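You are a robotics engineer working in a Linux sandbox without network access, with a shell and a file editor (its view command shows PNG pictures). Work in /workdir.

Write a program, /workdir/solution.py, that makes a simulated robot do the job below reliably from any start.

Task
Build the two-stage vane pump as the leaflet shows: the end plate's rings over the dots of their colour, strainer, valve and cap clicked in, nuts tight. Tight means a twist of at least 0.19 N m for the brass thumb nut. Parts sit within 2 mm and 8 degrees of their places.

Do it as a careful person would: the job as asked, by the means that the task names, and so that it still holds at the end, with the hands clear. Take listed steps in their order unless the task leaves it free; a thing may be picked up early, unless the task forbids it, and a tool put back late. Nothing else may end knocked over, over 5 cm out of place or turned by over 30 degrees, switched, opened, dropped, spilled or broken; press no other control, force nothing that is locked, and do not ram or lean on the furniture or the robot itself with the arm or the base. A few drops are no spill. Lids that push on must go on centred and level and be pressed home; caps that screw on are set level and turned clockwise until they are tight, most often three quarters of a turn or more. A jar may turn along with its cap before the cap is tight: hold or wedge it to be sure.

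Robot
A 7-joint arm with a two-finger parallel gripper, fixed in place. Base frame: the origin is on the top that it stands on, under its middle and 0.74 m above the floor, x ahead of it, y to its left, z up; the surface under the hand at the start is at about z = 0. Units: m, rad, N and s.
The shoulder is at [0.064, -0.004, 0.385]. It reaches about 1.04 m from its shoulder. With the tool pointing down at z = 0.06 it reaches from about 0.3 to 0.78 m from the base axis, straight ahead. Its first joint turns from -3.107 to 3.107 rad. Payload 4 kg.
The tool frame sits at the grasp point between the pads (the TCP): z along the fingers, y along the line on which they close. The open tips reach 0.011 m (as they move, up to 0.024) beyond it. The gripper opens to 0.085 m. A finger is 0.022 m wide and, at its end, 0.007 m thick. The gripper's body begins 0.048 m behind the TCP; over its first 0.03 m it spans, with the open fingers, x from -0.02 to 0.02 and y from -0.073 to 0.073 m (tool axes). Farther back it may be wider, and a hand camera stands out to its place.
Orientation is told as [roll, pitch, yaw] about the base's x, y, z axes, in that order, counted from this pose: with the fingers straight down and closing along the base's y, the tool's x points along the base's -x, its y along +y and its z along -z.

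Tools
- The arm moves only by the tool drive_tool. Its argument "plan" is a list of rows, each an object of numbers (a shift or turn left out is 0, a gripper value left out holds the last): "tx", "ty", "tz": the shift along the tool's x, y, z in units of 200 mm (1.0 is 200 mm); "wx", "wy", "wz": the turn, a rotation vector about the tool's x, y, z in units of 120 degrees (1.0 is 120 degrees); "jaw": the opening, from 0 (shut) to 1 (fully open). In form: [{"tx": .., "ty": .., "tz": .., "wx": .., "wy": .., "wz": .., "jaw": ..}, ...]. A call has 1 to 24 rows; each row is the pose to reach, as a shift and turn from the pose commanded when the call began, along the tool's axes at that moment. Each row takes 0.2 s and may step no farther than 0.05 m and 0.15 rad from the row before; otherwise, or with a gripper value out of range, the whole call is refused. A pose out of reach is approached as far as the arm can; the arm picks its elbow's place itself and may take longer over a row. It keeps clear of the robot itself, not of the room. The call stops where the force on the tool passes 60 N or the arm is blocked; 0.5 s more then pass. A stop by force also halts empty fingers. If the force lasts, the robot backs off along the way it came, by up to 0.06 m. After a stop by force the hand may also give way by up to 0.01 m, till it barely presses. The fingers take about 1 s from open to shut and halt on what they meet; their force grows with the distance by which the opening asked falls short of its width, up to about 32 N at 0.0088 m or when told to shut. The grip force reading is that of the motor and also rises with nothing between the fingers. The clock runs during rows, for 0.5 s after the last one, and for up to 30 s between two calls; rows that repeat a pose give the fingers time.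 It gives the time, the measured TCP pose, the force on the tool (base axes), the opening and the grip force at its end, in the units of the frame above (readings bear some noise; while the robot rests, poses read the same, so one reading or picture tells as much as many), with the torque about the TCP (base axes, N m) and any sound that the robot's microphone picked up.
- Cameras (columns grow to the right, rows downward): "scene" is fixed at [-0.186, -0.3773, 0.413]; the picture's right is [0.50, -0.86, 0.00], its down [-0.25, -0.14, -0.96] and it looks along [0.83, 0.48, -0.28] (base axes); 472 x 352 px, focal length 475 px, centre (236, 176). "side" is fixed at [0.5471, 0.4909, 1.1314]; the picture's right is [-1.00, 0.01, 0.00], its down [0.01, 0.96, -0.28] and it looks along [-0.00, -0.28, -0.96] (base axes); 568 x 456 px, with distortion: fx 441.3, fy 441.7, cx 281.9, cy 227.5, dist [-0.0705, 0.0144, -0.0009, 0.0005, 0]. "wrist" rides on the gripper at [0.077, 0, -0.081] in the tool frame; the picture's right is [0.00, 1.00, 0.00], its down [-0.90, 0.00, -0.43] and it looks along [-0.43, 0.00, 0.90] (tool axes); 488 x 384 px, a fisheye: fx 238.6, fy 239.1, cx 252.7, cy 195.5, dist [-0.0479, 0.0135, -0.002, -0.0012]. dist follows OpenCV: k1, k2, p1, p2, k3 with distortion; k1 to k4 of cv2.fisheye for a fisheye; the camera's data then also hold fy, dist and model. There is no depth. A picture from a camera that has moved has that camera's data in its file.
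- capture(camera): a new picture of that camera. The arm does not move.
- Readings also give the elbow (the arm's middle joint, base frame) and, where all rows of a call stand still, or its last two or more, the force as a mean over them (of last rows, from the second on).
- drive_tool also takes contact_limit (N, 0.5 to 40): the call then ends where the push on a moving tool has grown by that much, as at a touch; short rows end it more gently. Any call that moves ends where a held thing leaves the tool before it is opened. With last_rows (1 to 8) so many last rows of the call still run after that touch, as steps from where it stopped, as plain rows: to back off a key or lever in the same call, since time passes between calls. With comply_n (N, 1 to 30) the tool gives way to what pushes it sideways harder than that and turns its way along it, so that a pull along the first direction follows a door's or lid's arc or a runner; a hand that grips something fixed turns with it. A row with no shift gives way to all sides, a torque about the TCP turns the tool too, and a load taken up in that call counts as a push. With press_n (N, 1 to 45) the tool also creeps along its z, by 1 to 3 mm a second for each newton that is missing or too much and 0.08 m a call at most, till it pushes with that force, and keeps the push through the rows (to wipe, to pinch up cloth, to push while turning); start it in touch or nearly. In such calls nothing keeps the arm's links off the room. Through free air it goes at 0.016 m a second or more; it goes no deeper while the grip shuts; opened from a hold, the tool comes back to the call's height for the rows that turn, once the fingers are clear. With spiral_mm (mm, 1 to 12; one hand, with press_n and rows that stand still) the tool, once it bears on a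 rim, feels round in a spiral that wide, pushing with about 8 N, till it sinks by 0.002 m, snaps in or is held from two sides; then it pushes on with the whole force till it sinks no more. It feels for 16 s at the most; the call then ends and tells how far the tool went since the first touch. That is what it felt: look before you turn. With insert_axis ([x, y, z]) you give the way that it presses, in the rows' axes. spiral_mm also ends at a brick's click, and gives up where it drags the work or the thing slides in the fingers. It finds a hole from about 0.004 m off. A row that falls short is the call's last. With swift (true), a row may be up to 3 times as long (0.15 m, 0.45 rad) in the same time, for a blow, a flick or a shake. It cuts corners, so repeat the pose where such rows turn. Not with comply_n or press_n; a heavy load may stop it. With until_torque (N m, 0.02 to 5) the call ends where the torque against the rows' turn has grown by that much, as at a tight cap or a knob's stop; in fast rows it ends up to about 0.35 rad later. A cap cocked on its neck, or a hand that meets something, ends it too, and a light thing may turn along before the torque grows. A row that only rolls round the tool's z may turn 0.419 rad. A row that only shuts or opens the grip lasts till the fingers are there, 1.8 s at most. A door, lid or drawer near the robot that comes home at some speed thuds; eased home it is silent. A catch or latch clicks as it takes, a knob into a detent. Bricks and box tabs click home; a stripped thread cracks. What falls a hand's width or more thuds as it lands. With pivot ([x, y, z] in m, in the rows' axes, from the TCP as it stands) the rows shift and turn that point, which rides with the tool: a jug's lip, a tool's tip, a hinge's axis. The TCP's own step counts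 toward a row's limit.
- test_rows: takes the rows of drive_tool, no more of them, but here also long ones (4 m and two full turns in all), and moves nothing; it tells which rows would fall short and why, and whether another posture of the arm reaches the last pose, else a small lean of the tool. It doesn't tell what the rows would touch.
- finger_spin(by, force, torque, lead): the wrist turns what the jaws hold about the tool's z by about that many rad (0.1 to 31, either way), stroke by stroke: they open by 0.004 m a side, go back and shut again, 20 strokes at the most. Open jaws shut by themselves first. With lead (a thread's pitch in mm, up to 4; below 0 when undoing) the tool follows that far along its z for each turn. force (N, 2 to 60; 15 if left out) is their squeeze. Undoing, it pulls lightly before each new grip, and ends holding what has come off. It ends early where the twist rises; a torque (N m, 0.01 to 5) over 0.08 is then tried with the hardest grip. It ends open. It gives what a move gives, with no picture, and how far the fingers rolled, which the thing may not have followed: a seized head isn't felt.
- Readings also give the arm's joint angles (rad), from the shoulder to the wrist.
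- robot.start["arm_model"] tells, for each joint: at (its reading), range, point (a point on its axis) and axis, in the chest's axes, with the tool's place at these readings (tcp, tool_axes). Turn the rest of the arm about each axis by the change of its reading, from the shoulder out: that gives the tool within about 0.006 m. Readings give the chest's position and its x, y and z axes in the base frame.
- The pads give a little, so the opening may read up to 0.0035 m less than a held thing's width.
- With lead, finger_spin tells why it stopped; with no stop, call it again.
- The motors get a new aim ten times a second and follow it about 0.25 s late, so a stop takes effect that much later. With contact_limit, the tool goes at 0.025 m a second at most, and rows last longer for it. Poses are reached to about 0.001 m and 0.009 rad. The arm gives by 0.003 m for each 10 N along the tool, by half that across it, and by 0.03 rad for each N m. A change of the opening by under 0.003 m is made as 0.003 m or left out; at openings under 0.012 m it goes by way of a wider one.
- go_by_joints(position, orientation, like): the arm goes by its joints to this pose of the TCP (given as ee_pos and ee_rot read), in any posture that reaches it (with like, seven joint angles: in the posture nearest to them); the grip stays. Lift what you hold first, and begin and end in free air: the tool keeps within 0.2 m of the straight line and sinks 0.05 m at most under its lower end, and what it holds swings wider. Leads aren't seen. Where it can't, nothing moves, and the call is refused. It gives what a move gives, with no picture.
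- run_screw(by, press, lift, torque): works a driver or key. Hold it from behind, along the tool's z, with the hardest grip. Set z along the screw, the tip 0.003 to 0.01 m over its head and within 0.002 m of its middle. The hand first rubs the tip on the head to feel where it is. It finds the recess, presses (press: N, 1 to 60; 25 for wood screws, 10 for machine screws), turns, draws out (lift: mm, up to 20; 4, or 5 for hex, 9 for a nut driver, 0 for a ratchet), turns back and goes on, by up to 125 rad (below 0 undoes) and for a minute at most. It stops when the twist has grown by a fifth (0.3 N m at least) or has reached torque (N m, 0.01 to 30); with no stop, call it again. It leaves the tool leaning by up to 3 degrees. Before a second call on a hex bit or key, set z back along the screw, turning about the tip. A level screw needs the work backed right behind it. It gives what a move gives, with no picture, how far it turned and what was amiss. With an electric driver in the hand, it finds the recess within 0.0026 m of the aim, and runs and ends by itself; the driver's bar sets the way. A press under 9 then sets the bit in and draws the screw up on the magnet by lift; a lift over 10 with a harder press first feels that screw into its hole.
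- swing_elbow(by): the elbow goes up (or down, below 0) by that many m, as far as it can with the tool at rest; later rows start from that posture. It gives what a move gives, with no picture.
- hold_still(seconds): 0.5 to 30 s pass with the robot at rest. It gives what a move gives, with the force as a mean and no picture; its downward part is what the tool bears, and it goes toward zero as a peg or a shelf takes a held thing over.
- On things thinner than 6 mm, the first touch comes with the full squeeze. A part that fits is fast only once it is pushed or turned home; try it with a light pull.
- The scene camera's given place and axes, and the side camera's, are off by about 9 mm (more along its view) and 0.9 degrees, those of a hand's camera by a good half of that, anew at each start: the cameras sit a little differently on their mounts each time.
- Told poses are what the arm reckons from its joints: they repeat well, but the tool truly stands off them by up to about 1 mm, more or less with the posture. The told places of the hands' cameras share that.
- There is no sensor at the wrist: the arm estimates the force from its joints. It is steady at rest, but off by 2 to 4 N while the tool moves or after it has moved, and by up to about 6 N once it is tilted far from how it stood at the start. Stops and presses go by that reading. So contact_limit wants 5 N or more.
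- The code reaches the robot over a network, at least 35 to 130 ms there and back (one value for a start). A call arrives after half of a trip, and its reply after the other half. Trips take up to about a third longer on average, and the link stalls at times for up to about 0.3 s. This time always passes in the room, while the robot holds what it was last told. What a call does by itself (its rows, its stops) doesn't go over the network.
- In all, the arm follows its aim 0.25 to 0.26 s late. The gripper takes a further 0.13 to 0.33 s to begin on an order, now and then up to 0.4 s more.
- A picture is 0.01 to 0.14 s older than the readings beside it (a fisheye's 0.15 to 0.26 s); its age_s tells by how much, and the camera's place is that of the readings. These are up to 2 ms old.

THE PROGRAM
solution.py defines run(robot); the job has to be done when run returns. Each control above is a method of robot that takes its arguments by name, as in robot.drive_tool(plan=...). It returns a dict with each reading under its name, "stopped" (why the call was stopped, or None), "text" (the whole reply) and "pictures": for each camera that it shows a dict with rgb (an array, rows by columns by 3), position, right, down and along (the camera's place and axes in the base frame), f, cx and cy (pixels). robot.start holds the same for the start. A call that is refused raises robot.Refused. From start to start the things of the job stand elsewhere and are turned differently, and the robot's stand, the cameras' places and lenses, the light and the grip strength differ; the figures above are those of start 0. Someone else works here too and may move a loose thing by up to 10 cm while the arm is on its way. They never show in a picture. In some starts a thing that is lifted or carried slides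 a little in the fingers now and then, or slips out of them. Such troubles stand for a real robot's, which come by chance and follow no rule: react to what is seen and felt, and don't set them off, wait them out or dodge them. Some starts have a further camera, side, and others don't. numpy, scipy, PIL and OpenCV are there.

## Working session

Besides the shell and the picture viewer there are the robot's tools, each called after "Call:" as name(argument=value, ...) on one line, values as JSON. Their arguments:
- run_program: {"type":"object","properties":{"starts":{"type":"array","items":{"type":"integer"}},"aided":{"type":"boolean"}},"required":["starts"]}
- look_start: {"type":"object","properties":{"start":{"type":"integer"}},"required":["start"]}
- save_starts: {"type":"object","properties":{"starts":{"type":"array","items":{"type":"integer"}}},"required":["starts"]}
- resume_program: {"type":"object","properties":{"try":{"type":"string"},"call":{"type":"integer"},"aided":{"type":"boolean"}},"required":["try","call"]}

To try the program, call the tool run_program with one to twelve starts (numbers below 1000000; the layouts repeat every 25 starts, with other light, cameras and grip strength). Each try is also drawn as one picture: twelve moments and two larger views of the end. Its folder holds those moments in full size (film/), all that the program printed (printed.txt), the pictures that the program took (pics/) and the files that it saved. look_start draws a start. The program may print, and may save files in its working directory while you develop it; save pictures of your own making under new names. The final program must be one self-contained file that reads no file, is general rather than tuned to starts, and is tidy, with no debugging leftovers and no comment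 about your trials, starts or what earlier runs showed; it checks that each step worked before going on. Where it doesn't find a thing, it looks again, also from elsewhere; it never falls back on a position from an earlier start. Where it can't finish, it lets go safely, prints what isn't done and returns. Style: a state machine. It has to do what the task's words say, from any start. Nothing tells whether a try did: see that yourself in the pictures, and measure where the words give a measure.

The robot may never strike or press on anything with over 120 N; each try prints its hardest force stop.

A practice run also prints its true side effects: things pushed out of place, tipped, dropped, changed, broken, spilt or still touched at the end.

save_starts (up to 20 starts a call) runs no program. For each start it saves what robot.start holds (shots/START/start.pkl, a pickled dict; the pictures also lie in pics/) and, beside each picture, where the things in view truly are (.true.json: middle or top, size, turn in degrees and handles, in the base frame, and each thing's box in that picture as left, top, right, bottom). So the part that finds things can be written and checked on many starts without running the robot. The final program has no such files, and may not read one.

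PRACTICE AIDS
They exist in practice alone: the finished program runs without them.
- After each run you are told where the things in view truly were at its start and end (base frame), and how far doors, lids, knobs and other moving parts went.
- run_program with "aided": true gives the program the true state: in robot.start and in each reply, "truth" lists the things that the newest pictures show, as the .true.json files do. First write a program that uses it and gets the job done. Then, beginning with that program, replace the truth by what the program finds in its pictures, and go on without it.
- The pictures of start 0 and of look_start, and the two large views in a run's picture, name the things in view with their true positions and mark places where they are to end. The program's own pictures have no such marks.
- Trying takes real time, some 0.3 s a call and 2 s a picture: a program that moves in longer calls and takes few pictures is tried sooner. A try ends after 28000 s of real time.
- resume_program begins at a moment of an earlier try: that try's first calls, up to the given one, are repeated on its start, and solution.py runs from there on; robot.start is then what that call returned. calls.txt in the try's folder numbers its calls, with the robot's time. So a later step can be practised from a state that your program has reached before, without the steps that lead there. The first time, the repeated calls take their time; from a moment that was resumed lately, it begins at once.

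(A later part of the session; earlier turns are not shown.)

```bash
cd /workdir && cat src/k_job.py
```

```text
# ---------------------------------------------------------------------------------------------
# The job
# ---------------------------------------------------------------------------------------------

HEADROOM = 0.27         # nothing on the bench stands higher than this
MOST_TROUBLES = 6       # at one step
MOST_PLANS = 14         # for one step
CLICK_FORCE = 30        # N
NUT_TORQUE = 0.3        # N m
THREAD_PITCH = 1.0      # mm


@dataclass(eq=False)
class Step:
    """One part of the leaflet.  Heights are those of its underside over the base's, in mm."""
    kind: str
    x: float
    y: float
    seat: float
    entry: float        # where it meets the shaft, the studs or its hole
    deck: float         # the top of the stack under the fingers
    fall: float = 0.0   # it is let go so far over its seat
    yaw: float = 0.0


def leaflet_steps(red=1):
    """The steps in the leaflet's order, for a base whose red dot is on the given side."""
    shaft, studs = 98, 133
    both = (-1, 1)
    return [
        Step("tall rotor", 0, SHAFT_Y, 38, shaft, 38),
        Step("tall stator", 0, 0, 38, studs, 38),
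        *(Step("tall vane", side * VANE_X, SHAFT_Y, 38, 68, 68, fall=15) for side in both),
        Step("middle plate", 0, 0, 68, studs, 68),
        Step("short rotor", 0, SHAFT_Y, 76, shaft, 76),
        Step("short stator", 0, 0, 76, studs, 76),
        *(Step("short vane", side * VANE_X, SHAFT_Y, 76, 94, 94, fall=10) for side in both),
        Step("end plate", 0, 0, 94, studs, 94, yaw=np.pi * (red < 0)),
        Step("cap", 0, 0, 99, 104, 104),
        Step("valve", red * PORT_X, 0, 96, 104, 104),
        Step("strainer", -red * PORT_X, 0, 96, 104, 104),
        *(Step("spacer", side * STUD_X, 0, 104, studs, 104) for side in both),
        *(Step("nut", side * STUD_X, 0, 120, studs, 120) for side in both)]


class Trouble(Exception):
    """Something that the present state can't deal with."""


class Assembler:
    """The state machine: each state is a method that returns the next one."""

    def __init__(self, robot):
        self.robot, self.arm = robot, Arm(robot)
        self.stand = Body("robot stand", np.eye(4))
        self.base = self.leaflet = None
        self.floor = HEADROOM   # all that isn't known lies below this height
        self.sweep = list(np.array([0, 45, -45, 90, -90, 20, -20, 135, -135]) * DEG)
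        self.views = []         # pictures kept for the camera's calibration
        self.surveys = 0
        self.things = []        # what lies on the bench
        self.clutter = []       # points on things that have no model
        self.built = []         # what sits on the base
        self.steps = leaflet_steps()
        self.troubles = self.plans = 0
        self.part = self.transfer = self.pull = None
        self.hold = None        # the held part's pose in the tool frame

    def run(self, state=None):
        state = state or self.find_base
        while state:
            self.entering(state)  # dev
            try:
                state = state()
            except (Trouble, self.robot.Refused) as trouble:
                print(f"{state.__name__}: {trouble}")
                self.say('TROUBLE', trouble, self.extra())  # dev
                self.troubles += 1
                state = self.recover if self.troubles <= MOST_TROUBLES + 3 else None
        if self.steps:
            print("Not done:", ", ".join(step.kind for step in self.steps))

    # ----- what is known -----

    def others(self, *without):
        bodies = [self.base, self.leaflet] + self.built + self.things
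        return [body for body in bodies if body and body not in without]

    def room(self, *without):
        return Room([self.stand] + self.others(*without), self.floor, self.clutter)

    def seat_of(self, step, rise=0.0):
        return self.base.pose @ level_pose(step.x * MM, step.y * MM, (step.seat + rise) * MM, step.yaw)

    def goal_of(self, step):
        spun = step.kind == "nut"
        return Goal(self.seat_of(step, step.fall), self.floor + step.deck * MM,
                    (step.entry - step.seat - step.fall) * MM, repeat_angle(step.kind),
                    lean=(2 if spun else 32) * DEG, on_pump=True, spun=spun)

    def far_yaw(self):
        """The direction along the base that points away from the robot."""
        away = bearing(place_of(self.base.pose))
        return away + wrap(yaw_of(self.base.pose) - away, np.pi)

    def holds_part(self):
        return self.hold is not None and abs(self.arm.gap - self.transfer.width + 1 * MM) < 3 * MM

    def tool_at(self, rise):
        """The tool's pose that has the held part so far above its target."""
        return shift(z=rise) @ self.transfer.target @ inverse(self.hold)

    def rise(self):
        """How far the held part is above its target."""
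        return (self.arm.tool @ self.hold)[2, 3] - self.transfer.target[2, 3]

    # ----- moving and looking -----

    def travel(self, goal):
        arm = self.arm
        load = None if self.hold is None else Body(self.part.kind, self.hold)
        room = self.room(self.part) if load else self.room()
        for route in free_routes(room, arm.aim, arm.joints, goal, arm.gap, load):
            start = arm.aim
            self.say('route', len(route))  # dev
            try:
                if all(arm.line(pose) if is_straight(arm.aim, pose) else arm.by_joints(pose)
                       for pose in route):
                    return
                raise Trouble("the arm was stopped on its way")
            except self.robot.Refused:
                self.say('refused')  # dev
                if arm.aim is not start:
                    return self.travel(goal)
        raise Trouble("there is no free way")

    def look_at(self, target, distance, yaw, leans=(15, 28, 0, 40, -15, 52, -30)):
        """Views of a point from the first pose that has room: one, or none."""
        room = self.room()
        for angle, lean in itertools.product((0, 30, -30, 70, -70), leans):
            tool = tool_pose((0, 0, 0), yaw + angle * DEG, lean * DEG)
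            tool = shift(*(target - carry(tool @ self.arm.camera.mount, distance * UP))) @ tool
            if (tool[2, 3] > 0.13 and room.allows(tool, FULL_GAP, 20 * MM)
                    and strain(joints_for(tool)) < 2.6):
                self.travel(tool)
                return [self.arm.look()]
        return []

    def let_go(self):
        self.arm.grip(self.transfer.width + 8 * MM)
        self.hold = None
        self.arm.lift(self.transfer.goal.stroke + 30 * MM, pace=15 * MM)

    # ----- states that find things -----

    def find_base(self):
        """Looks for the pump's base, from one place after the other."""
        merit, self.base = locate_base([self.arm.look()], [self.stand])
        self.say('base', merit)  # dev
        if merit > 0.3:
            return self.overlook
        self.base = None
        return self.move_on

    def move_on(self):
        if not self.sweep:
            print("The pump's base is nowhere to be seen.")
            return None
        angle = self.sweep.pop(0)
        self.travel(tool_pose(around_shoulder(angle, 0.42, 0.38), angle))
        return self.find_base

    def overlook(self):
        """Makes sure of the base from high above, and finds the leaflet that stands beside it."""
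        middle, views = self.base.middle, []
        place = around_shoulder(bearing(middle) + 0.1 * np.sin(2 * self.troubles),
                                np.clip(outreach(middle), 0.3, 0.52), 0.35)
        for angle in (90, 0, -90):
            self.travel(tool_pose(place, self.far_yaw() + angle * DEG))
            views.append(self.arm.look())
        merit, seen = locate_base(views[1:2], [self.stand])
        if merit < 0.3:
            raise Trouble("what looked like the base isn't it")
        base = max((Body("base", seen.pose @ turn(z=angle)) for angle in (0, np.pi)),
                   key=lambda base: calibrate(base, views).support)
        fit = calibrate(base, views)
        support, leaflet = locate_leaflet(views, base, [base])
        self.say('overlook', merit, fit.support, support)  # dev
        if min(fit.support, support) < 0.5:
            raise Trouble("the base and its leaflet can't be made out")
        self.base, self.leaflet, self.views, self.floor = base, leaflet, views, 0.0
        return self.read_dots

    def read_dots(self):
        """Looks at the base closely from all sides and reads on which side its red dot is."""
        middle = carry(self.base.pose, 50 * MM * UP)
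        for angle, leans in ((-90, (0, -12)), (0, (25, 12)), (0, (0, -12)), (90, (-25, -12)), (90, (0, 12))):
            self.views += self.look_at(middle, 0.24, self.far_yaw() + (angle + 8 * self.troubles) * DEG, leans)
        fit = calibrate(self.base, self.views)
        red = red_side(self.base, DOT_POINTS, self.views[3:])
        self.say('dots', red, fit.support, len(self.views))  # dev
        if not red or fit.support < 0.5:
            raise Trouble("the dots on the base can't be read")
        self.steps = leaflet_steps(red)
        return self.survey

    def survey(self):
        """Looks over the whole bench, each time from other places, and finds what lies there."""
        columns = (0.36, 0.18, 0.0, -0.2, -0.4)
        spots = np.array([(x, -0.11) for x in columns] + [(x, 0.11) for x in columns[::-1]])
        spots += 0.06 * heading(2.4 * self.surveys) * (self.surveys > 0)
        views = []
        for target in carry(self.base.pose, raised(spots, 0.0)):
            views += self.look_at(target, 0.29, bearing(target))
        if self.views:
            fit = calibrate(self.base, self.views + views)
            self.say('calibrated', fit.values / np.repeat([MM, DEG, MM, DEG], 3), fit.support)  # dev
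            self.floor, views, self.views = self.base.pose[2, 3], self.views[3:] + views, []
        self.surveys += 1
        if refine(self.leaflet, views, [self.base], doubt=(5, 5, 0, 0, 0, 2)).support < 0.45:
            self.say('leaflet lost')  # dev
            self.leaflet = locate_leaflet(views, self.base, [self.base])[1]
        fixed = [self.stand, self.leaflet, self.base] + self.built
        finder = Finder(views, self.base, fixed)
        self.things = finder.find([step.kind for step in self.steps] + list(TIERS[1]), self.things)
        self.clutter = [finder.coarse.clutter(fixed + self.things)]
        self.surveyed(views)  # dev
        return self.choose

    # ----- states that move a part -----

    def choose(self):
        """Picks the part for the next step, and the grasp that takes it there or to a free spot."""
        if not self.steps:
            return self.retreat
        step = self.steps[0]
        self.plans += 1
        if self.plans > MOST_PLANS:
            return self.retreat
        parts = [body for body in self.things if body.kind == step.kind]
        if not parts:
            raise Trouble(f"the {step.kind} isn't to be seen")
        parts.sort(key=lambda body: (body is not self.part, apart(body.pose, self.base.pose)))
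        for care, self.part in itertools.product(CARES, parts):
            room = self.room(self.part)
            self.transfer = self.plan(room, self.part, care)
            if self.transfer:
                self.part.pose = self.transfer.source
                return self.approach
            if "stator" in step.kind and attitude(self.part) == STANDING:
                for self.pull in drags(room, self.part, care):
                    drawn = Body(step.kind, shift(*self.pull.way) @ self.part.pose)
                    if self.plan(room, drawn, care):
                        return self.drag
        raise Trouble(f"the {step.kind} can't be grasped")

    def plan(self, room, part, care, relay=True):
        """The first of the transfers that bring a part to its seat, or None.

        A part that can't go there as it lies is stood up on the bench.  If that fails too, and
        it may be laid anew, it is first laid down where it can be stood up.
        """
        if attitude(part) == STANDING and not is_askew(part):
            transfer = plan_transfer(room, part, self.goal_of(self.steps[0]), self.far_yaw(), care)
            if transfer:
                return transfer
        for goal in staging_goals(room, part, self.base, relay):
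            transfer = plan_transfer(room, part, goal, bearing(place_of(goal.pose)), care)
            if transfer and self.leads_on(room, Body(part.kind, transfer.target), care):
                return transfer
        return None

    def leads_on(self, room, part, care):
        if attitude(part) == STANDING:
            return plan_transfer(room, part, self.goal_of(self.steps[0]), self.far_yaw(), care)
        return self.plan(room, part, care, relay=False)

    def make_sure_of_part(self, doubt=(4, 4, 0, 0, 0, 8), rounds=(WIDE, NARROW)):
        """Looks where exactly the part lies; returns whether that is about where it was thought."""
        part, before = self.part, self.part.pose
        view, others = self.arm.look(), self.others(self.part)
        fit = refine(part, [view], others, doubt, rounds)
        merit = fit.support * likeness(part, [view], others)
        self.keep(view, 'hover', fit, before, merit)  # dev
        if merit < 0.2:
            part.pose = before
            raise Trouble(f"the {part.kind} isn't where it was")
        return np.abs(carry(before, part.shape.skin) - part.skin).max() < 5 * MM

    def drag(self):
        """Hooks the shut fingers into a stator's bore and draws it within reach."""
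        arm, part, pull = self.arm, self.part, self.pull

        def hook():
            return shift(*part.middle[:2], part.bottom) @ pull.hook

        self.travel(shift(z=HOVER) @ hook())
        self.make_sure_of_part()
        arm.grip(0.0)
        arm.settle(shift(z=20 * MM) @ hook(), within=1 * MM)
        if not arm.line(hook(), pace=5 * MM, contact_limit=8):
            raise Trouble("the fingers met something")
        slack = 7 * MM * pull.way / np.linalg.norm(pull.way)
        arm.line(shift(*pull.way + slack) @ arm.aim, pace=5 * MM, contact_limit=20)
        self.say('drawn', arm.reply['stopped'], arm.force)  # dev
        arm.line(shift(*-slack) @ arm.aim)
        part.pose = shift(*(place_of(arm.aim) - place_of(hook()))[:2]) @ part.pose
        arm.lift(HOVER)
        arm.grip(FULL_GAP)
        self.make_sure_of_part((6, 6, 0, 0, 0, 15), ((12, 10, 8), WIDE, NARROW))
        return self.choose

    def approach(self):
        """Goes over the part and looks where exactly it lies."""
        transfer = self.transfer
        self.say('plan', self.part.kind, 'hold', place_of(transfer.hold) / MM, 'up', transfer.hold[:3, 2], transfer.goal.on_pump, round(transfer.opening, 3))  # dev
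        self.travel(shift(z=HOVER) @ self.part.pose @ inverse(transfer.hold))
        self.arm.grip(transfer.opening)
        return self.grasp if self.make_sure_of_part() else self.choose

    def grasp(self):
        arm, part, planned = self.arm, self.part, self.transfer.hold
        tool = part.pose @ inverse(planned)
        arm.settle(shift(z=20 * MM) @ tool, within=0.6 * MM)
        if not arm.line(tool, pace=5 * MM, contact_limit=8):
            self.say('touch', (arm.tool[2, 3] - tool[2, 3]) / MM, arm.force)  # dev
            if arm.tool[2, 3] > tool[2, 3] + 2.5 * MM:
                raise Trouble("the fingers met something")
            arm.lift(1 * MM)
        arm.grip(0.0)
        self.hold = moved_to(planned, place_of(inverse(arm.tool) @ part.pose))
        self.hold[1, 3] = planned[1, 3]
        self.say('gripped %.1f/%.1f' % (arm.gap / MM, self.transfer.width / MM), arm.reply['finger_force'], place_of(self.hold) / MM, arm.force)  # dev
        if not self.holds_part():
            arm.grip(self.transfer.opening)
            raise Trouble(f"the fingers haven't got the {part.kind}")
        if not (arm.line(shift(z=10 * MM) @ tool, pace=5 * MM)
                and arm.line(shift(z=HOVER) @ tool, pace=20 * MM)):
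            raise Trouble(f"the {part.kind} didn't come up")
        return self.bring

    def bring(self):
        """Carries the part over its goal and looks how it sits in the hand."""
        arm, part, goal = self.arm, self.part, self.transfer.goal
        self.travel(self.tool_at(goal.stroke + 20 * MM))
        view = arm.look()
        if not self.holds_part():
            raise Trouble(f"the {part.kind} has slipped out")
        part.pose = view.tool @ self.hold
        expected = part.pose  # dev
        fit = refine(part, [view], doubt=(1, 0.5, 1.5, 0.3, 2, 2 if "rotor" in part.kind else 0.3),
                     axes=view.tool)
        self.keep(view, 'hand', fit, expected)  # dev
        self.hold = inverse(view.tool) @ part.pose
        return self.insert if goal.on_pump else self.set_down

    def set_down(self):
        arm = self.arm
        arm.settle(self.tool_at(8 * MM), within=1 * MM)
        arm.line(self.tool_at(-2 * MM), pace=2 * MM, contact_limit=5)
        self.say('set down', self.rise() / MM, arm.force)  # dev
        self.part.pose = self.transfer.target
        self.let_go()
        return self.choose

    def insert(self):
        """Lowers the part into its place; where it catches on a rim, it feels its way in."""
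        arm, kind = self.arm, self.part.kind
        arm.settle(self.tool_at(self.transfer.goal.stroke + 4 * MM))
        self.say('settled', self.offset(), arm.force)  # dev
        for _ in range(4):
            arm.line(shift(z=-self.rise() - 1.5 * MM) @ arm.aim, pace=5 * MM, contact_limit=8)
            self.say('down', self.offset(), arm.force, self.extra())  # dev
            if not self.holds_part():
                raise Trouble(f"the {kind} has slipped out")
            if kind in PLUGS:
                return self.click
            if kind == "nut" and self.rise() < 8 * MM:
                return self.screw
            if self.rise() < 2.5 * MM:
                self.let_go()
                return self.check
            arm.press(10, spiral=3 * MM)
            self.say('spiral', self.offset(), arm.force, self.extra())  # dev
        raise Trouble(f"the {kind} doesn't go in")

    def click(self):
        """Presses a plug home till it is heard to snap in."""
        arm = self.arm
        for spiral in (None, 3 * MM):
            arm.press(CLICK_FORCE, spiral)
            self.say('press', self.offset(), arm.force, self.extra())  # dev
            heard = arm.hears("snap", "click")
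            arm.line(shift(z=1 * MM) @ arm.tool)
            if heard:
                self.let_go()
                return self.check
        raise Trouble(f"the {self.part.kind} doesn't click in")

    def screw(self):
        """Runs a nut down its stud till the twist rises, and tries it once more."""
        arm, tight = self.arm, 0
        for _ in range(8):
            arm.note(self.robot.finger_spin(by=31, force=15, torque=NUT_TORQUE, lead=THREAD_PITCH))
            arm.aim = arm.tool
            self.say('spin', self.rise() / MM, arm.gap, self.extra())  # dev
            tight = tight + 1 if "twist" in arm.reply["text"] else 0
            if tight == 2:
                self.let_go()
                return self.check
        raise Trouble("the nut doesn't get tight")

    def check(self):
        """Looks whether the part sits in its place."""
        step, part = self.steps[0], self.part
        part.pose = seat = shift(z=-step.fall * MM) @ self.transfer.target
        self.arm.grip(FULL_GAP)
        view = self.arm.look()
        fit = refine(part, [view], self.others(part), doubt=(0.5, 0.5, 2, 0, 0, 2))
        self.keep(view, 'seat', fit, seat)  # dev
        part.pose = seat
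        self.things.remove(part)
        self.built.append(part)
        self.steps.pop(0)
        self.troubles = self.plans = 0
        return self.choose

    # ----- states that get out of trouble -----

    def recover(self):
        """Frees the hand and goes up, to look afresh or to give up."""
        arm = self.arm
        arm.drive([arm.aim] * 3)
        if self.holds_part() and self.troubles <= MOST_TROUBLES + 1:
            return self.put_away
        if self.hold is not None:
            arm.grip(self.transfer.width + 8 * MM)
            self.hold = None
        arm.lift(max(self.floor + 0.17 - arm.aim[2, 3], 0.01), pace=15 * MM)
        arm.grip(FULL_GAP)
        if self.troubles > MOST_TROUBLES:
            return self.retreat
        if not self.leaflet:
            return self.move_on
        return self.read_dots if self.views else self.survey

    def put_away(self):
        """Puts the held part down on a free spot, to be grasped anew."""
        arm, part, room = self.arm, self.part, self.room(self.part)
        if apart(arm.tool, self.base.pose) < 0.2:
            arm.lift(max(self.floor + 0.15 - (arm.tool @ self.hold)[2, 3], 0.01), pace=10 * MM)
        for spot, angle in itertools.product(free_spots(room, part, self.base), sorted(wrap(TURNS), key=abs)):
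            target = resting(part.kind, turn(z=angle) @ self.transfer.target, spot)
            tool = shift(z=10 * MM) @ target @ inverse(self.hold)
            if CARES[0].suits(tool) and room.has_shaft(tool, (self.transfer.width + 8 * MM,), HOVER, 2 * MM):
                self.transfer.target, self.transfer.goal = target, Goal(target, self.floor)
                return self.bring
        raise Trouble(f"there is no place for the {part.kind}")

    def retreat(self):
        """Takes the hand clear of the pump."""
        if self.leaflet:
            angle = bearing(self.base.middle)
            self.travel(tool_pose(around_shoulder(angle, 0.36, 0.33), angle))
        return None


def run(robot):
    Assembler(robot).run()
```

```bash
cd /workdir && cat src/d_view.py src/g_arm.py
```

```text
# ---------------------------------------------------------------------------------------------
# Pictures and edge fitting
# ---------------------------------------------------------------------------------------------

LENS_REACH = 1.02          # rad off the axis up to which the fisheye gives a usable picture
HUES = {"teal": (13, 0.2), "blue": (-5, 0.45), "red": (-157, 0.6), "brown": (-171, 0.25),
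        "brass": (166, 0.45)}   # each paint's hue (degrees) and its least strength
PAINTS = ["any", "grey", *HUES]


def sample(image, pixels):
    """Bilinear samples of an image at an array of pixel positions (at least two-dimensional)."""
    grid = np.ascontiguousarray(pixels, np.float32)
    return cv2.remap(image, grid, None, cv2.INTER_LINEAR, borderMode=cv2.BORDER_REPLICATE)


class Camera:
    """The wrist camera: its lens, where it is said to sit and where it is found to sit."""

    def __init__(self, picture, tool):
        self.focal = np.array([picture["f"], picture["fy"]])
        self.centre = np.array([picture["cx"], picture["cy"]])
        self.bend = np.concatenate([np.asarray(picture["dist"])[::-1], [1.0]])
        self.size = np.array(picture["rgb"].shape[1::-1])
        self.told_mount = inverse(tool) @ self.told_pose(picture)
        self.mount = self.told_mount

    @staticmethod
    def told_pose(picture):
        pose = shift(*picture["position"])
        axes = np.column_stack([picture["right"], picture["down"], picture["along"]])
        pose[:3, :3] = Rotation.from_matrix(axes).as_matrix()
        return pose

    def project(self, points):
        """The pixels of points given in the camera's frame."""
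        radius = np.maximum(np.hypot(points[..., 0], points[..., 1]), 1e-9)
        angle = np.minimum(np.arctan2(radius, points[..., 2]), 1.6)
        scale = angle * np.polyval(self.bend, angle ** 2) / radius
        return self.centre + self.focal * points[..., :2] * scale[..., None]

    def rays(self, pixels):
        offset = (pixels - self.centre) / self.focal
        bent = np.maximum(np.linalg.norm(offset, axis=-1, keepdims=True), 1e-9)
        angle = bent
        for _ in range(6):
            angle = bent / np.polyval(self.bend, angle ** 2)
        return np.concatenate([offset * np.sin(angle) / bent, np.cos(angle)], axis=-1)

    def shows(self, pixels):
        in_frame = np.all((pixels > 4) & (pixels < self.size - 5), axis=-1)
        offset = np.linalg.norm((pixels - self.centre) / self.focal, axis=-1)
        return in_frame & (offset < LENS_REACH)

    def hand_mask(self, gap, widen):
        """The pixels that the hand covers, widened by so many pixels."""
        mask = np.zeros(self.size[::-1], np.uint8)
        for body in hand_bodies(gap):
            for block in body.shape.solids[:5 if body.shape is HAND_BODY else None]:
                outline, _ = block.outline(8 * MM)
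                outline = np.vstack([outline] + [[centre] for centre, _ in block.corners()])
                heights = np.linspace(max(block.low, -0.11), block.high, 4)
                points = np.vstack([raised(outline, z) for z in heights])
                points = carry(inverse(self.mount) @ body.pose, points)
                points = points[points[:, 2] > 10 * MM]
                if len(points) > 2 and block.at[0] < 50 * MM:
                    hull = cv2.convexHull(np.round(self.project(points) * 16).astype(np.int32))
                    cv2.fillConvexPoly(mask, hull, 1, shift=4)
        return cv2.dilate(mask, np.ones((2 * widen + 1,) * 2, np.uint8)) > 0


class View:
    """One wrist picture with the tool's pose and the opening at that moment."""

    def __init__(self, camera, picture, gap):
        self.camera, self.gap = camera, gap
        self.tool = camera.told_pose(picture) @ inverse(camera.told_mount)
        self.image = cv2.GaussianBlur(picture["rgb"].astype(np.float32) / 255, (0, 0), 0.5)
        grain = self.image - cv2.GaussianBlur(self.image, (0, 0), 1.0)
        self.noise = max(float(np.median(np.abs(grain[60:220, 120:370]))), 0.0012)

    @property
    def pose(self):
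        return self.tool @ self.camera.mount

    @property
    def eye(self):
        return place_of(self.pose)

    @cached_property
    def usable(self):
        pixels = plan_grid((-0.5, -0.5), self.camera.size - 0.5, 1.0)
        return self.camera.shows(pixels) & ~self.camera.hand_mask(self.gap, 3)

    @cached_property
    def tones(self):
        """Brightness, greenness and blueness (log ratios), each less that of the bench nearby."""
        red, green, blue = np.moveaxis(np.log(self.image + 0.04), 2, 0)
        tones = np.dstack([(red + green + blue) / 3, green - (red + blue) / 2, blue - red])
        smooth = cv2.GaussianBlur(tones, (0, 0), 1.5)
        greenest = self.usable & (smooth[..., 1] > np.percentile(smooth[self.usable, 1], 75))
        usual = np.median(smooth[greenest], axis=0)
        bench = self.usable & np.all(np.abs(smooth - usual)[..., 1:] < (0.055, 0.08), axis=2)
        bench = cv2.erode(bench.astype(np.float32), np.ones((3, 3)))[..., None]
        sums = np.dstack([tones * bench, bench])
        sums = cv2.GaussianBlur(sums, (0, 0), 6) + 0.05 * cv2.GaussianBlur(sums, (0, 0), 20)
        return (tones - (sums[..., :3] + 1e-4 * usual) / (sums[..., 3:] + 1e-4)).astype(np.float32)

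    @cached_property
    def paints(self):
        """For each pixel, how much it looks like anything but the bench, and like each paint."""
        light, green, blue = np.moveaxis(cv2.GaussianBlur(self.tones, (0, 0), 0.6), 2, 0)
        strange = np.sqrt((green / 0.06) ** 2 + (blue / 0.15) ** 2
                          + (np.maximum(np.abs(light) - 0.15, 0) / 0.35) ** 2)
        strange = np.clip(1.5 * strange - 0.5, 0, 1)
        hue, strength = np.arctan2(green + 0.05, blue) / DEG, np.hypot(green + 0.05, blue)
        paints = {"any": strange, "grey": strange * np.clip(2 - np.abs(blue) / 0.12, 0, 1)}
        for name, (middle, least) in HUES.items():
            paints[name] = (np.clip(1.8 - np.abs(wrap(hue - middle, 360)) / 8, 0, 1)
                            * np.clip(2 * strength / least - 1, 0, 1))
        return np.dstack([paints[name] for name in PAINTS]).astype(np.float32)

    def project(self, points):
        return self.camera.project(carry(inverse(self.pose), points))

    def at_height(self, pixels, height):
        """Where the rays through pixels meet a level plane."""
        rays = self.camera.rays(np.asarray(pixels, float)) @ self.pose[:3, :3].T
        return self.eye + rays * (height - self.eye[2]) / np.minimum(rays[..., 2:], -1e-3)

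    def sees(self, points, others=()):
        """Which points are in the picture and hidden neither by the hand nor by other bodies."""
        seen = self.camera.shows(self.project(points))
        hand = [Body("hand", self.tool @ b.pose, b.shape) for b in hand_bodies(self.gap)[1:]]
        hand.append(Body("hand", self.tool, PALM))
        for bodies, margin in ((hand, 0.8 * MM), (others, 0.3 * MM)):
            for body in bodies:
                seen[seen] = ~body.hides(points[seen], self.eye, margin)
        return seen

    def edge_points(self, body, others=()):
        """The points and tangents (in the body's frame) of the edges that this view shows."""
        eye = carry(inverse(body.pose), self.eye)
        points, tangents = body.shape.edges(eye)
        seen = ~body.shape.hides(points, eye)
        seen[seen] = self.sees(carry(body.pose, points[seen]), others)
        return points[seen], tangents[seen]

    def edge_steps(self, pixels, normals, reach):
        """For each pixel, how far along its normal the likeliest edge lies, and its strength."""
        offsets = np.arange(-reach - 1.5, reach + 1.6, 0.5)
        across = pixels[:, None] + offsets[:, None] * normals[:, None]
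        along = (normals[:, ::-1] * [-1, 1])[:, None]
        profile = sum(sample(self.image, across + k * along) for k in (-1, 0, 1)) / 3
        slope = np.linalg.norm(profile[:, 2:] - profile[:, :-2], axis=2)
        before, here, after = slope[:, :-2], slope[:, 1:-1], slope[:, 2:]
        offsets = offsets[2:-2]
        merit = np.sqrt(here) * (here >= before) * (here > after) / (1 + (offsets / reach) ** 2)
        best = (np.arange(len(pixels)), merit.argmax(axis=1))
        bend = np.minimum(before[best] - 2 * here[best] + after[best], -1e-6)
        step = offsets[best[1]] + np.clip(0.25 * (before[best] - after[best]) / bend, -0.25, 0.25)
        strength = np.clip(here[best] / (8 * self.noise) - 0.4, 0, 1) * (merit[best] > 0)
        return step, strength


PALM = Shape(*HAND_BODY.solids[:3], step=50)


@dataclass
class Fit:
    """The outcome of an edge fit; support is the share of the shown edges that were found."""
    values: np.ndarray
    support: float
    count: int
    spread: np.ndarray


def pixels_and_normals(camera, pose, points, tangents):
    pixels = camera.project(carry(pose, points))
    along = camera.project(carry(pose, points + 0.2 * MM * tangents)) - pixels
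    length = np.maximum(np.linalg.norm(along, axis=1, keepdims=True), 1e-9)
    return pixels, along[:, ::-1] * [-1, 1] / length


def fit_edges(sightings, doubt, reaches, values):
    """Finds the values that lay model edges on picture edges.

    A sighting is (view, points, tangents, placing); placing(values) is the pose of the points in
    the camera's frame.  The values are expected to lie within their doubt of zero.
    Each round looks for edges as many pixels to each side as its reach.
    """
    sightings = [s for s in sightings if len(s[1]) > 3]
    doubt = np.asarray(doubt, float)
    if not sightings:
        return Fit(values, 0.0, 0, doubt)
    for reach in reaches:
        slopes, steps, strengths = [], [], []
        for view, points, tangents, placing in sightings:
            pixels, normals = pixels_and_normals(view.camera, placing(values), points, tangents)
            step, strength = view.edge_steps(pixels, normals, reach)
            moved = np.stack([carry(placing(values + 1e-3 * change), points)
                              for change in np.diag(doubt)])
            slopes.append(np.sum((view.camera.project(moved) - pixels) * normals, axis=2).T * 1e3)
            steps.append(step)
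            strengths.append(strength)
        slope, step, strength = np.vstack(slopes), np.hstack(steps), np.hstack(strengths)
        change = np.zeros(len(doubt))
        for width in np.array([0.8, 0.5, 0.35, 0.3]) * reach:
            weight = strength / (1 + ((step - slope @ change) / width) ** 2) ** 2
            normal = slope.T @ (slope * weight[:, None]) + np.eye(len(doubt))
            change = np.linalg.solve(normal, slope.T @ (weight * step) - values / doubt)
        values = values + change * doubt
    found = strength * np.exp(-0.5 * ((step - slope @ change) / 0.6) ** 2)
    return Fit(values, found.mean(), len(found), np.sqrt(np.diag(np.linalg.inv(normal))) * doubt)


WIDE, NARROW = (6, 5, 4, 3, 2), (2.5, 2, 1.5, 1.5)


def refine(body, views, others=(), doubt=(5, 5, 0, 0, 0, 8), rounds=(WIDE, NARROW), axes=None):
    """Moves a body onto its edges in the views and returns the fit.

    The doubt is that of its shift (mm) and its turn about its middle (degrees), along the base's
    axes or those of the given pose; a zero holds that freedom.
    """
    doubt = np.array(doubt) * np.repeat([MM, DEG], 3)
    free = np.eye(6)[:, doubt > 0]
    frame = np.eye(4) if axes is None else axes.copy()
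    frame[:3, 3] = body.middle
    first = body.pose
    gone = np.zeros(free.shape[1])

    def moved(values):
        return frame @ nudge(free @ values) @ inverse(frame) @ first

    for reaches in rounds:
        sightings = [(view, *view.edge_points(body, others),
                      lambda values, back=inverse(view.pose): back @ moved(values))
                     for view in views]
        fit = fit_edges(sightings, doubt[doubt > 0], reaches, gone)
        gone = fit.values
        body.pose = moved(gone)
    return fit


def calibrate(base, views, rounds=((8, 6, 5), WIDE, NARROW)):
    """Finds the camera's true mount, and the base's place, from views all round the base."""
    camera = views[0].camera
    doubt = np.array([6 * MM] * 3 + [DEG] * 3 + [10 * MM, 10 * MM, MM, 0.1 * DEG, 0.1 * DEG, 3 * DEG])
    first = level_pose(*place_of(base.pose)[:2], 0, yaw_of(base.pose))
    camera.mount, base.pose, values = camera.told_mount, first, np.zeros(12)

    def placing(view):
        return lambda x: (inverse(view.tool @ camera.told_mount @ nudge(x[:6]))
                          @ first @ nudge(x[6:]))

    for reaches in rounds:
        sightings = [(view, *view.edge_points(base), placing(view)) for view in views]
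        fit = fit_edges(sightings, doubt, reaches, values)
        values = fit.values
        camera.mount, base.pose = camera.told_mount @ nudge(values[:6]), first @ nudge(values[6:])
    return fit

# ---------------------------------------------------------------------------------------------
# The arm
# ---------------------------------------------------------------------------------------------

SHOULDER = np.array([0.06, 0.0, 0.385])
UPPER_ARM, FOREARM, WRIST_TO_TOOL = 0.4208, 0.3143, 0.3095
JOINT_LOW = np.array([-2.9, -2.1, -3.0, 0.22, -2.9, -1.95, -2.85])
JOINT_HIGH = np.array([2.9, 2.1, 3.0, 2.48, 2.9, 1.95, 2.85])
STIFFNESS = np.array([6.7, 6.7, 3.3]) / MM      # N/m along the tool's axes
TOOL_DOWN = turn(y=np.pi)


def tool_pose(place, yaw, lean=0.0):
    """The tool with its camera on the side of the yaw; a lean points the fingers to that side."""
    return shift(*place) @ turn(z=yaw + np.pi) @ turn(y=lean) @ TOOL_DOWN


def bearing(place):
    return np.arctan2(place[1] - SHOULDER[1], place[0] - SHOULDER[0])


def outreach(place):
    return np.hypot(place[0] - SHOULDER[0], place[1] - SHOULDER[1])


def around_shoulder(angle, distance, height):
    return np.append(SHOULDER[:2] + distance * heading(angle), height)


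def joints_for(tool):
    """Joint angles that reach a tool pose with the elbow up, or None."""
    wrist = carry(tool, -WRIST_TO_TOOL * UP) - SHOULDER
    bend = (wrist @ wrist - UPPER_ARM ** 2 - FOREARM ** 2) / (2 * UPPER_ARM * FOREARM)
    if abs(bend) > 1:
        return None
    swing, elbow = np.arctan2(wrist[1], wrist[0]), np.arccos(bend)
    lift = (np.arctan2(np.hypot(*wrist[:2]), wrist[2])
            - np.arctan2(FOREARM * np.sin(elbow), UPPER_ARM + FOREARM * bend))
    rest = inverse(turn(z=swing) @ turn(y=lift + elbow)) @ tool @ turn(z=np.pi)
    roll, pitch = np.arctan2(rest[1, 2], rest[0, 2]), np.arccos(np.clip(rest[2, 2], -1, 1))
    spin = yaw_of(turn(y=-pitch) @ turn(z=-roll) @ rest)
    choices = [np.array([swing, lift, 0, elbow, wrap(flip - roll), side * pitch, wrap(flip - spin)])
               for flip, side in ((0, 1), (np.pi, -1))]
    choices = [q for q in choices if np.all(q > JOINT_LOW) and np.all(q < JOINT_HIGH)]
    return min(choices, key=strain, default=None)


def strain(joints):
    """How far the wrist is twisted from its easiest posture."""
    return abs(joints[4]) + 0.5 * abs(joints[6])


def arm_at(joints):
    """The elbow's place, the wrist's place and the tool's pose at some joint angles."""
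    elbow = (shift(*SHOULDER) @ turn(z=joints[0]) @ turn(y=joints[1]) @ turn(z=-joints[2])
             @ shift(z=UPPER_ARM))
    wrist = elbow @ turn(y=joints[3]) @ turn(z=-joints[4]) @ shift(z=FOREARM)
    tool = wrist @ turn(y=joints[5]) @ turn(z=np.pi - joints[6]) @ shift(z=WRIST_TO_TOOL)
    return place_of(elbow), place_of(wrist), tool


def between(start, end, pace=40 * MM):
    """Poses along the straight line after a start up to an end, at most a pace apart."""
    way, angles = place_of(end) - place_of(start), turn_of(inverse(start) @ end)
    count = int(max(1, np.ceil(np.linalg.norm(way) / pace),
                    np.ceil(np.linalg.norm(angles) / min(0.13, 10 * pace))))
    return [shift(*way * k / count) @ start @ turn(*angles * k / count)
            for k in range(1, count + 1)]


class Arm:
    """The robot's controls in terms of poses; aim is the pose that it was last told."""

    def __init__(self, robot):
        self.robot = robot
        self.note(robot.start)
        self.aim = self.tool
        tool = shift(*robot.start["ee_pos"])
        axes = np.array(robot.start["arm_model"]["tool_axes"]).T
        tool[:3, :3] = Rotation.from_matrix(axes).as_matrix()
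        self.camera = Camera(robot.start["pictures"]["wrist"], tool)

    def note(self, reply):
        self.reply = reply
        self.tool = shift(*reply["ee_pos"])
        self.tool[:3, :3] = Rotation.from_euler("xyz", reply["ee_rot"]).as_matrix()
        self.tool = self.tool @ TOOL_DOWN
        self.gap = reply["finger_gap"]
        self.force = np.array(reply["ft_force"])
        self.joints = np.array(reply["joint angles"])

    def drive(self, poses, gap=None, **options):
        """Runs through poses; returns whether it got through without a stop."""
        for first in range(0, len(poses), 24):
            rows = []
            for pose in poses[first:first + 24]:
                step = inverse(self.aim) @ pose
                numbers = np.concatenate([place_of(step) / 0.2, turn_of(step) / (120 * DEG)])
                rows.append(dict(zip(("tx", "ty", "tz", "wx", "wy", "wz"), numbers.tolist())))
                if gap is not None:
                    rows[-1]["jaw"] = float(np.clip(gap / FULL_GAP, 0, 1))
            self.note(self.robot.drive_tool(plan=rows, **options))
            if self.reply["stopped"]:
                self.aim = self.tool
                return False
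            self.aim = pose
        return True

    def line(self, pose, pace=40 * MM, gap=None, **options):
        return self.drive(between(self.aim, pose, pace), gap, **options)

    def settle(self, pose, within=0.3 * MM):
        """Goes to a pose in free air and corrects what the joints' friction leaves over."""
        self.line(pose, pace=10 * MM)
        for _ in range(4):
            miss = inverse(self.tool) @ pose
            if (np.linalg.norm((place_of(pose) - place_of(self.tool))[:2]) < within
                    and np.linalg.norm(turn_of(miss)) < 0.008):
                break
            self.line(self.aim @ nudge(0.7 * np.concatenate([place_of(miss), turn_of(miss)])))
        self.aim = pose

    def lift(self, height, pace=40 * MM):
        """Goes straight up into free air, where the tool stands at its aim again."""
        free = self.line(shift(z=height) @ self.aim, pace)
        if apart(self.aim, self.tool) > 1.5 * MM:
            self.aim = self.tool
        return free

    def press(self, force, spiral=None):
        """Pushes straight down, feeling round in a spiral if its width is given."""
        options = dict(spiral_mm=spiral / MM) if spiral else {}
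        self.drive([self.aim] * 5, press_n=force, insert_axis=(-self.aim[2, :3]).tolist(), **options)
        push = self.tool[2, :3] * max(self.force[2], 0)
        self.aim = self.tool @ shift(*-push / STIFFNESS)

    def hears(self, *sounds):
        """Whether one of some sounds was heard during the last call."""
        heard = [line for line in self.reply["text"].splitlines() if "heard" in line]
        return any(sound in line for line in heard for sound in sounds)

    def grip(self, gap):
        self.drive([self.aim], gap)

    def by_joints(self, pose):
        angles = Rotation.from_matrix((pose @ inverse(TOOL_DOWN))[:3, :3]).as_euler("xyz")
        self.note(self.robot.go_by_joints(position=place_of(pose).tolist(),
                                          orientation=angles.tolist(),
                                          like=joints_for(pose).tolist()))
        self.aim = self.tool if self.reply["stopped"] else pose
        return not self.reply["stopped"]

    def look(self):
        self.drive([self.aim] * 2)
        picture = self.robot.capture(camera="wrist")["pictures"]["wrist"]
        return View(self.camera, picture, self.gap)
```

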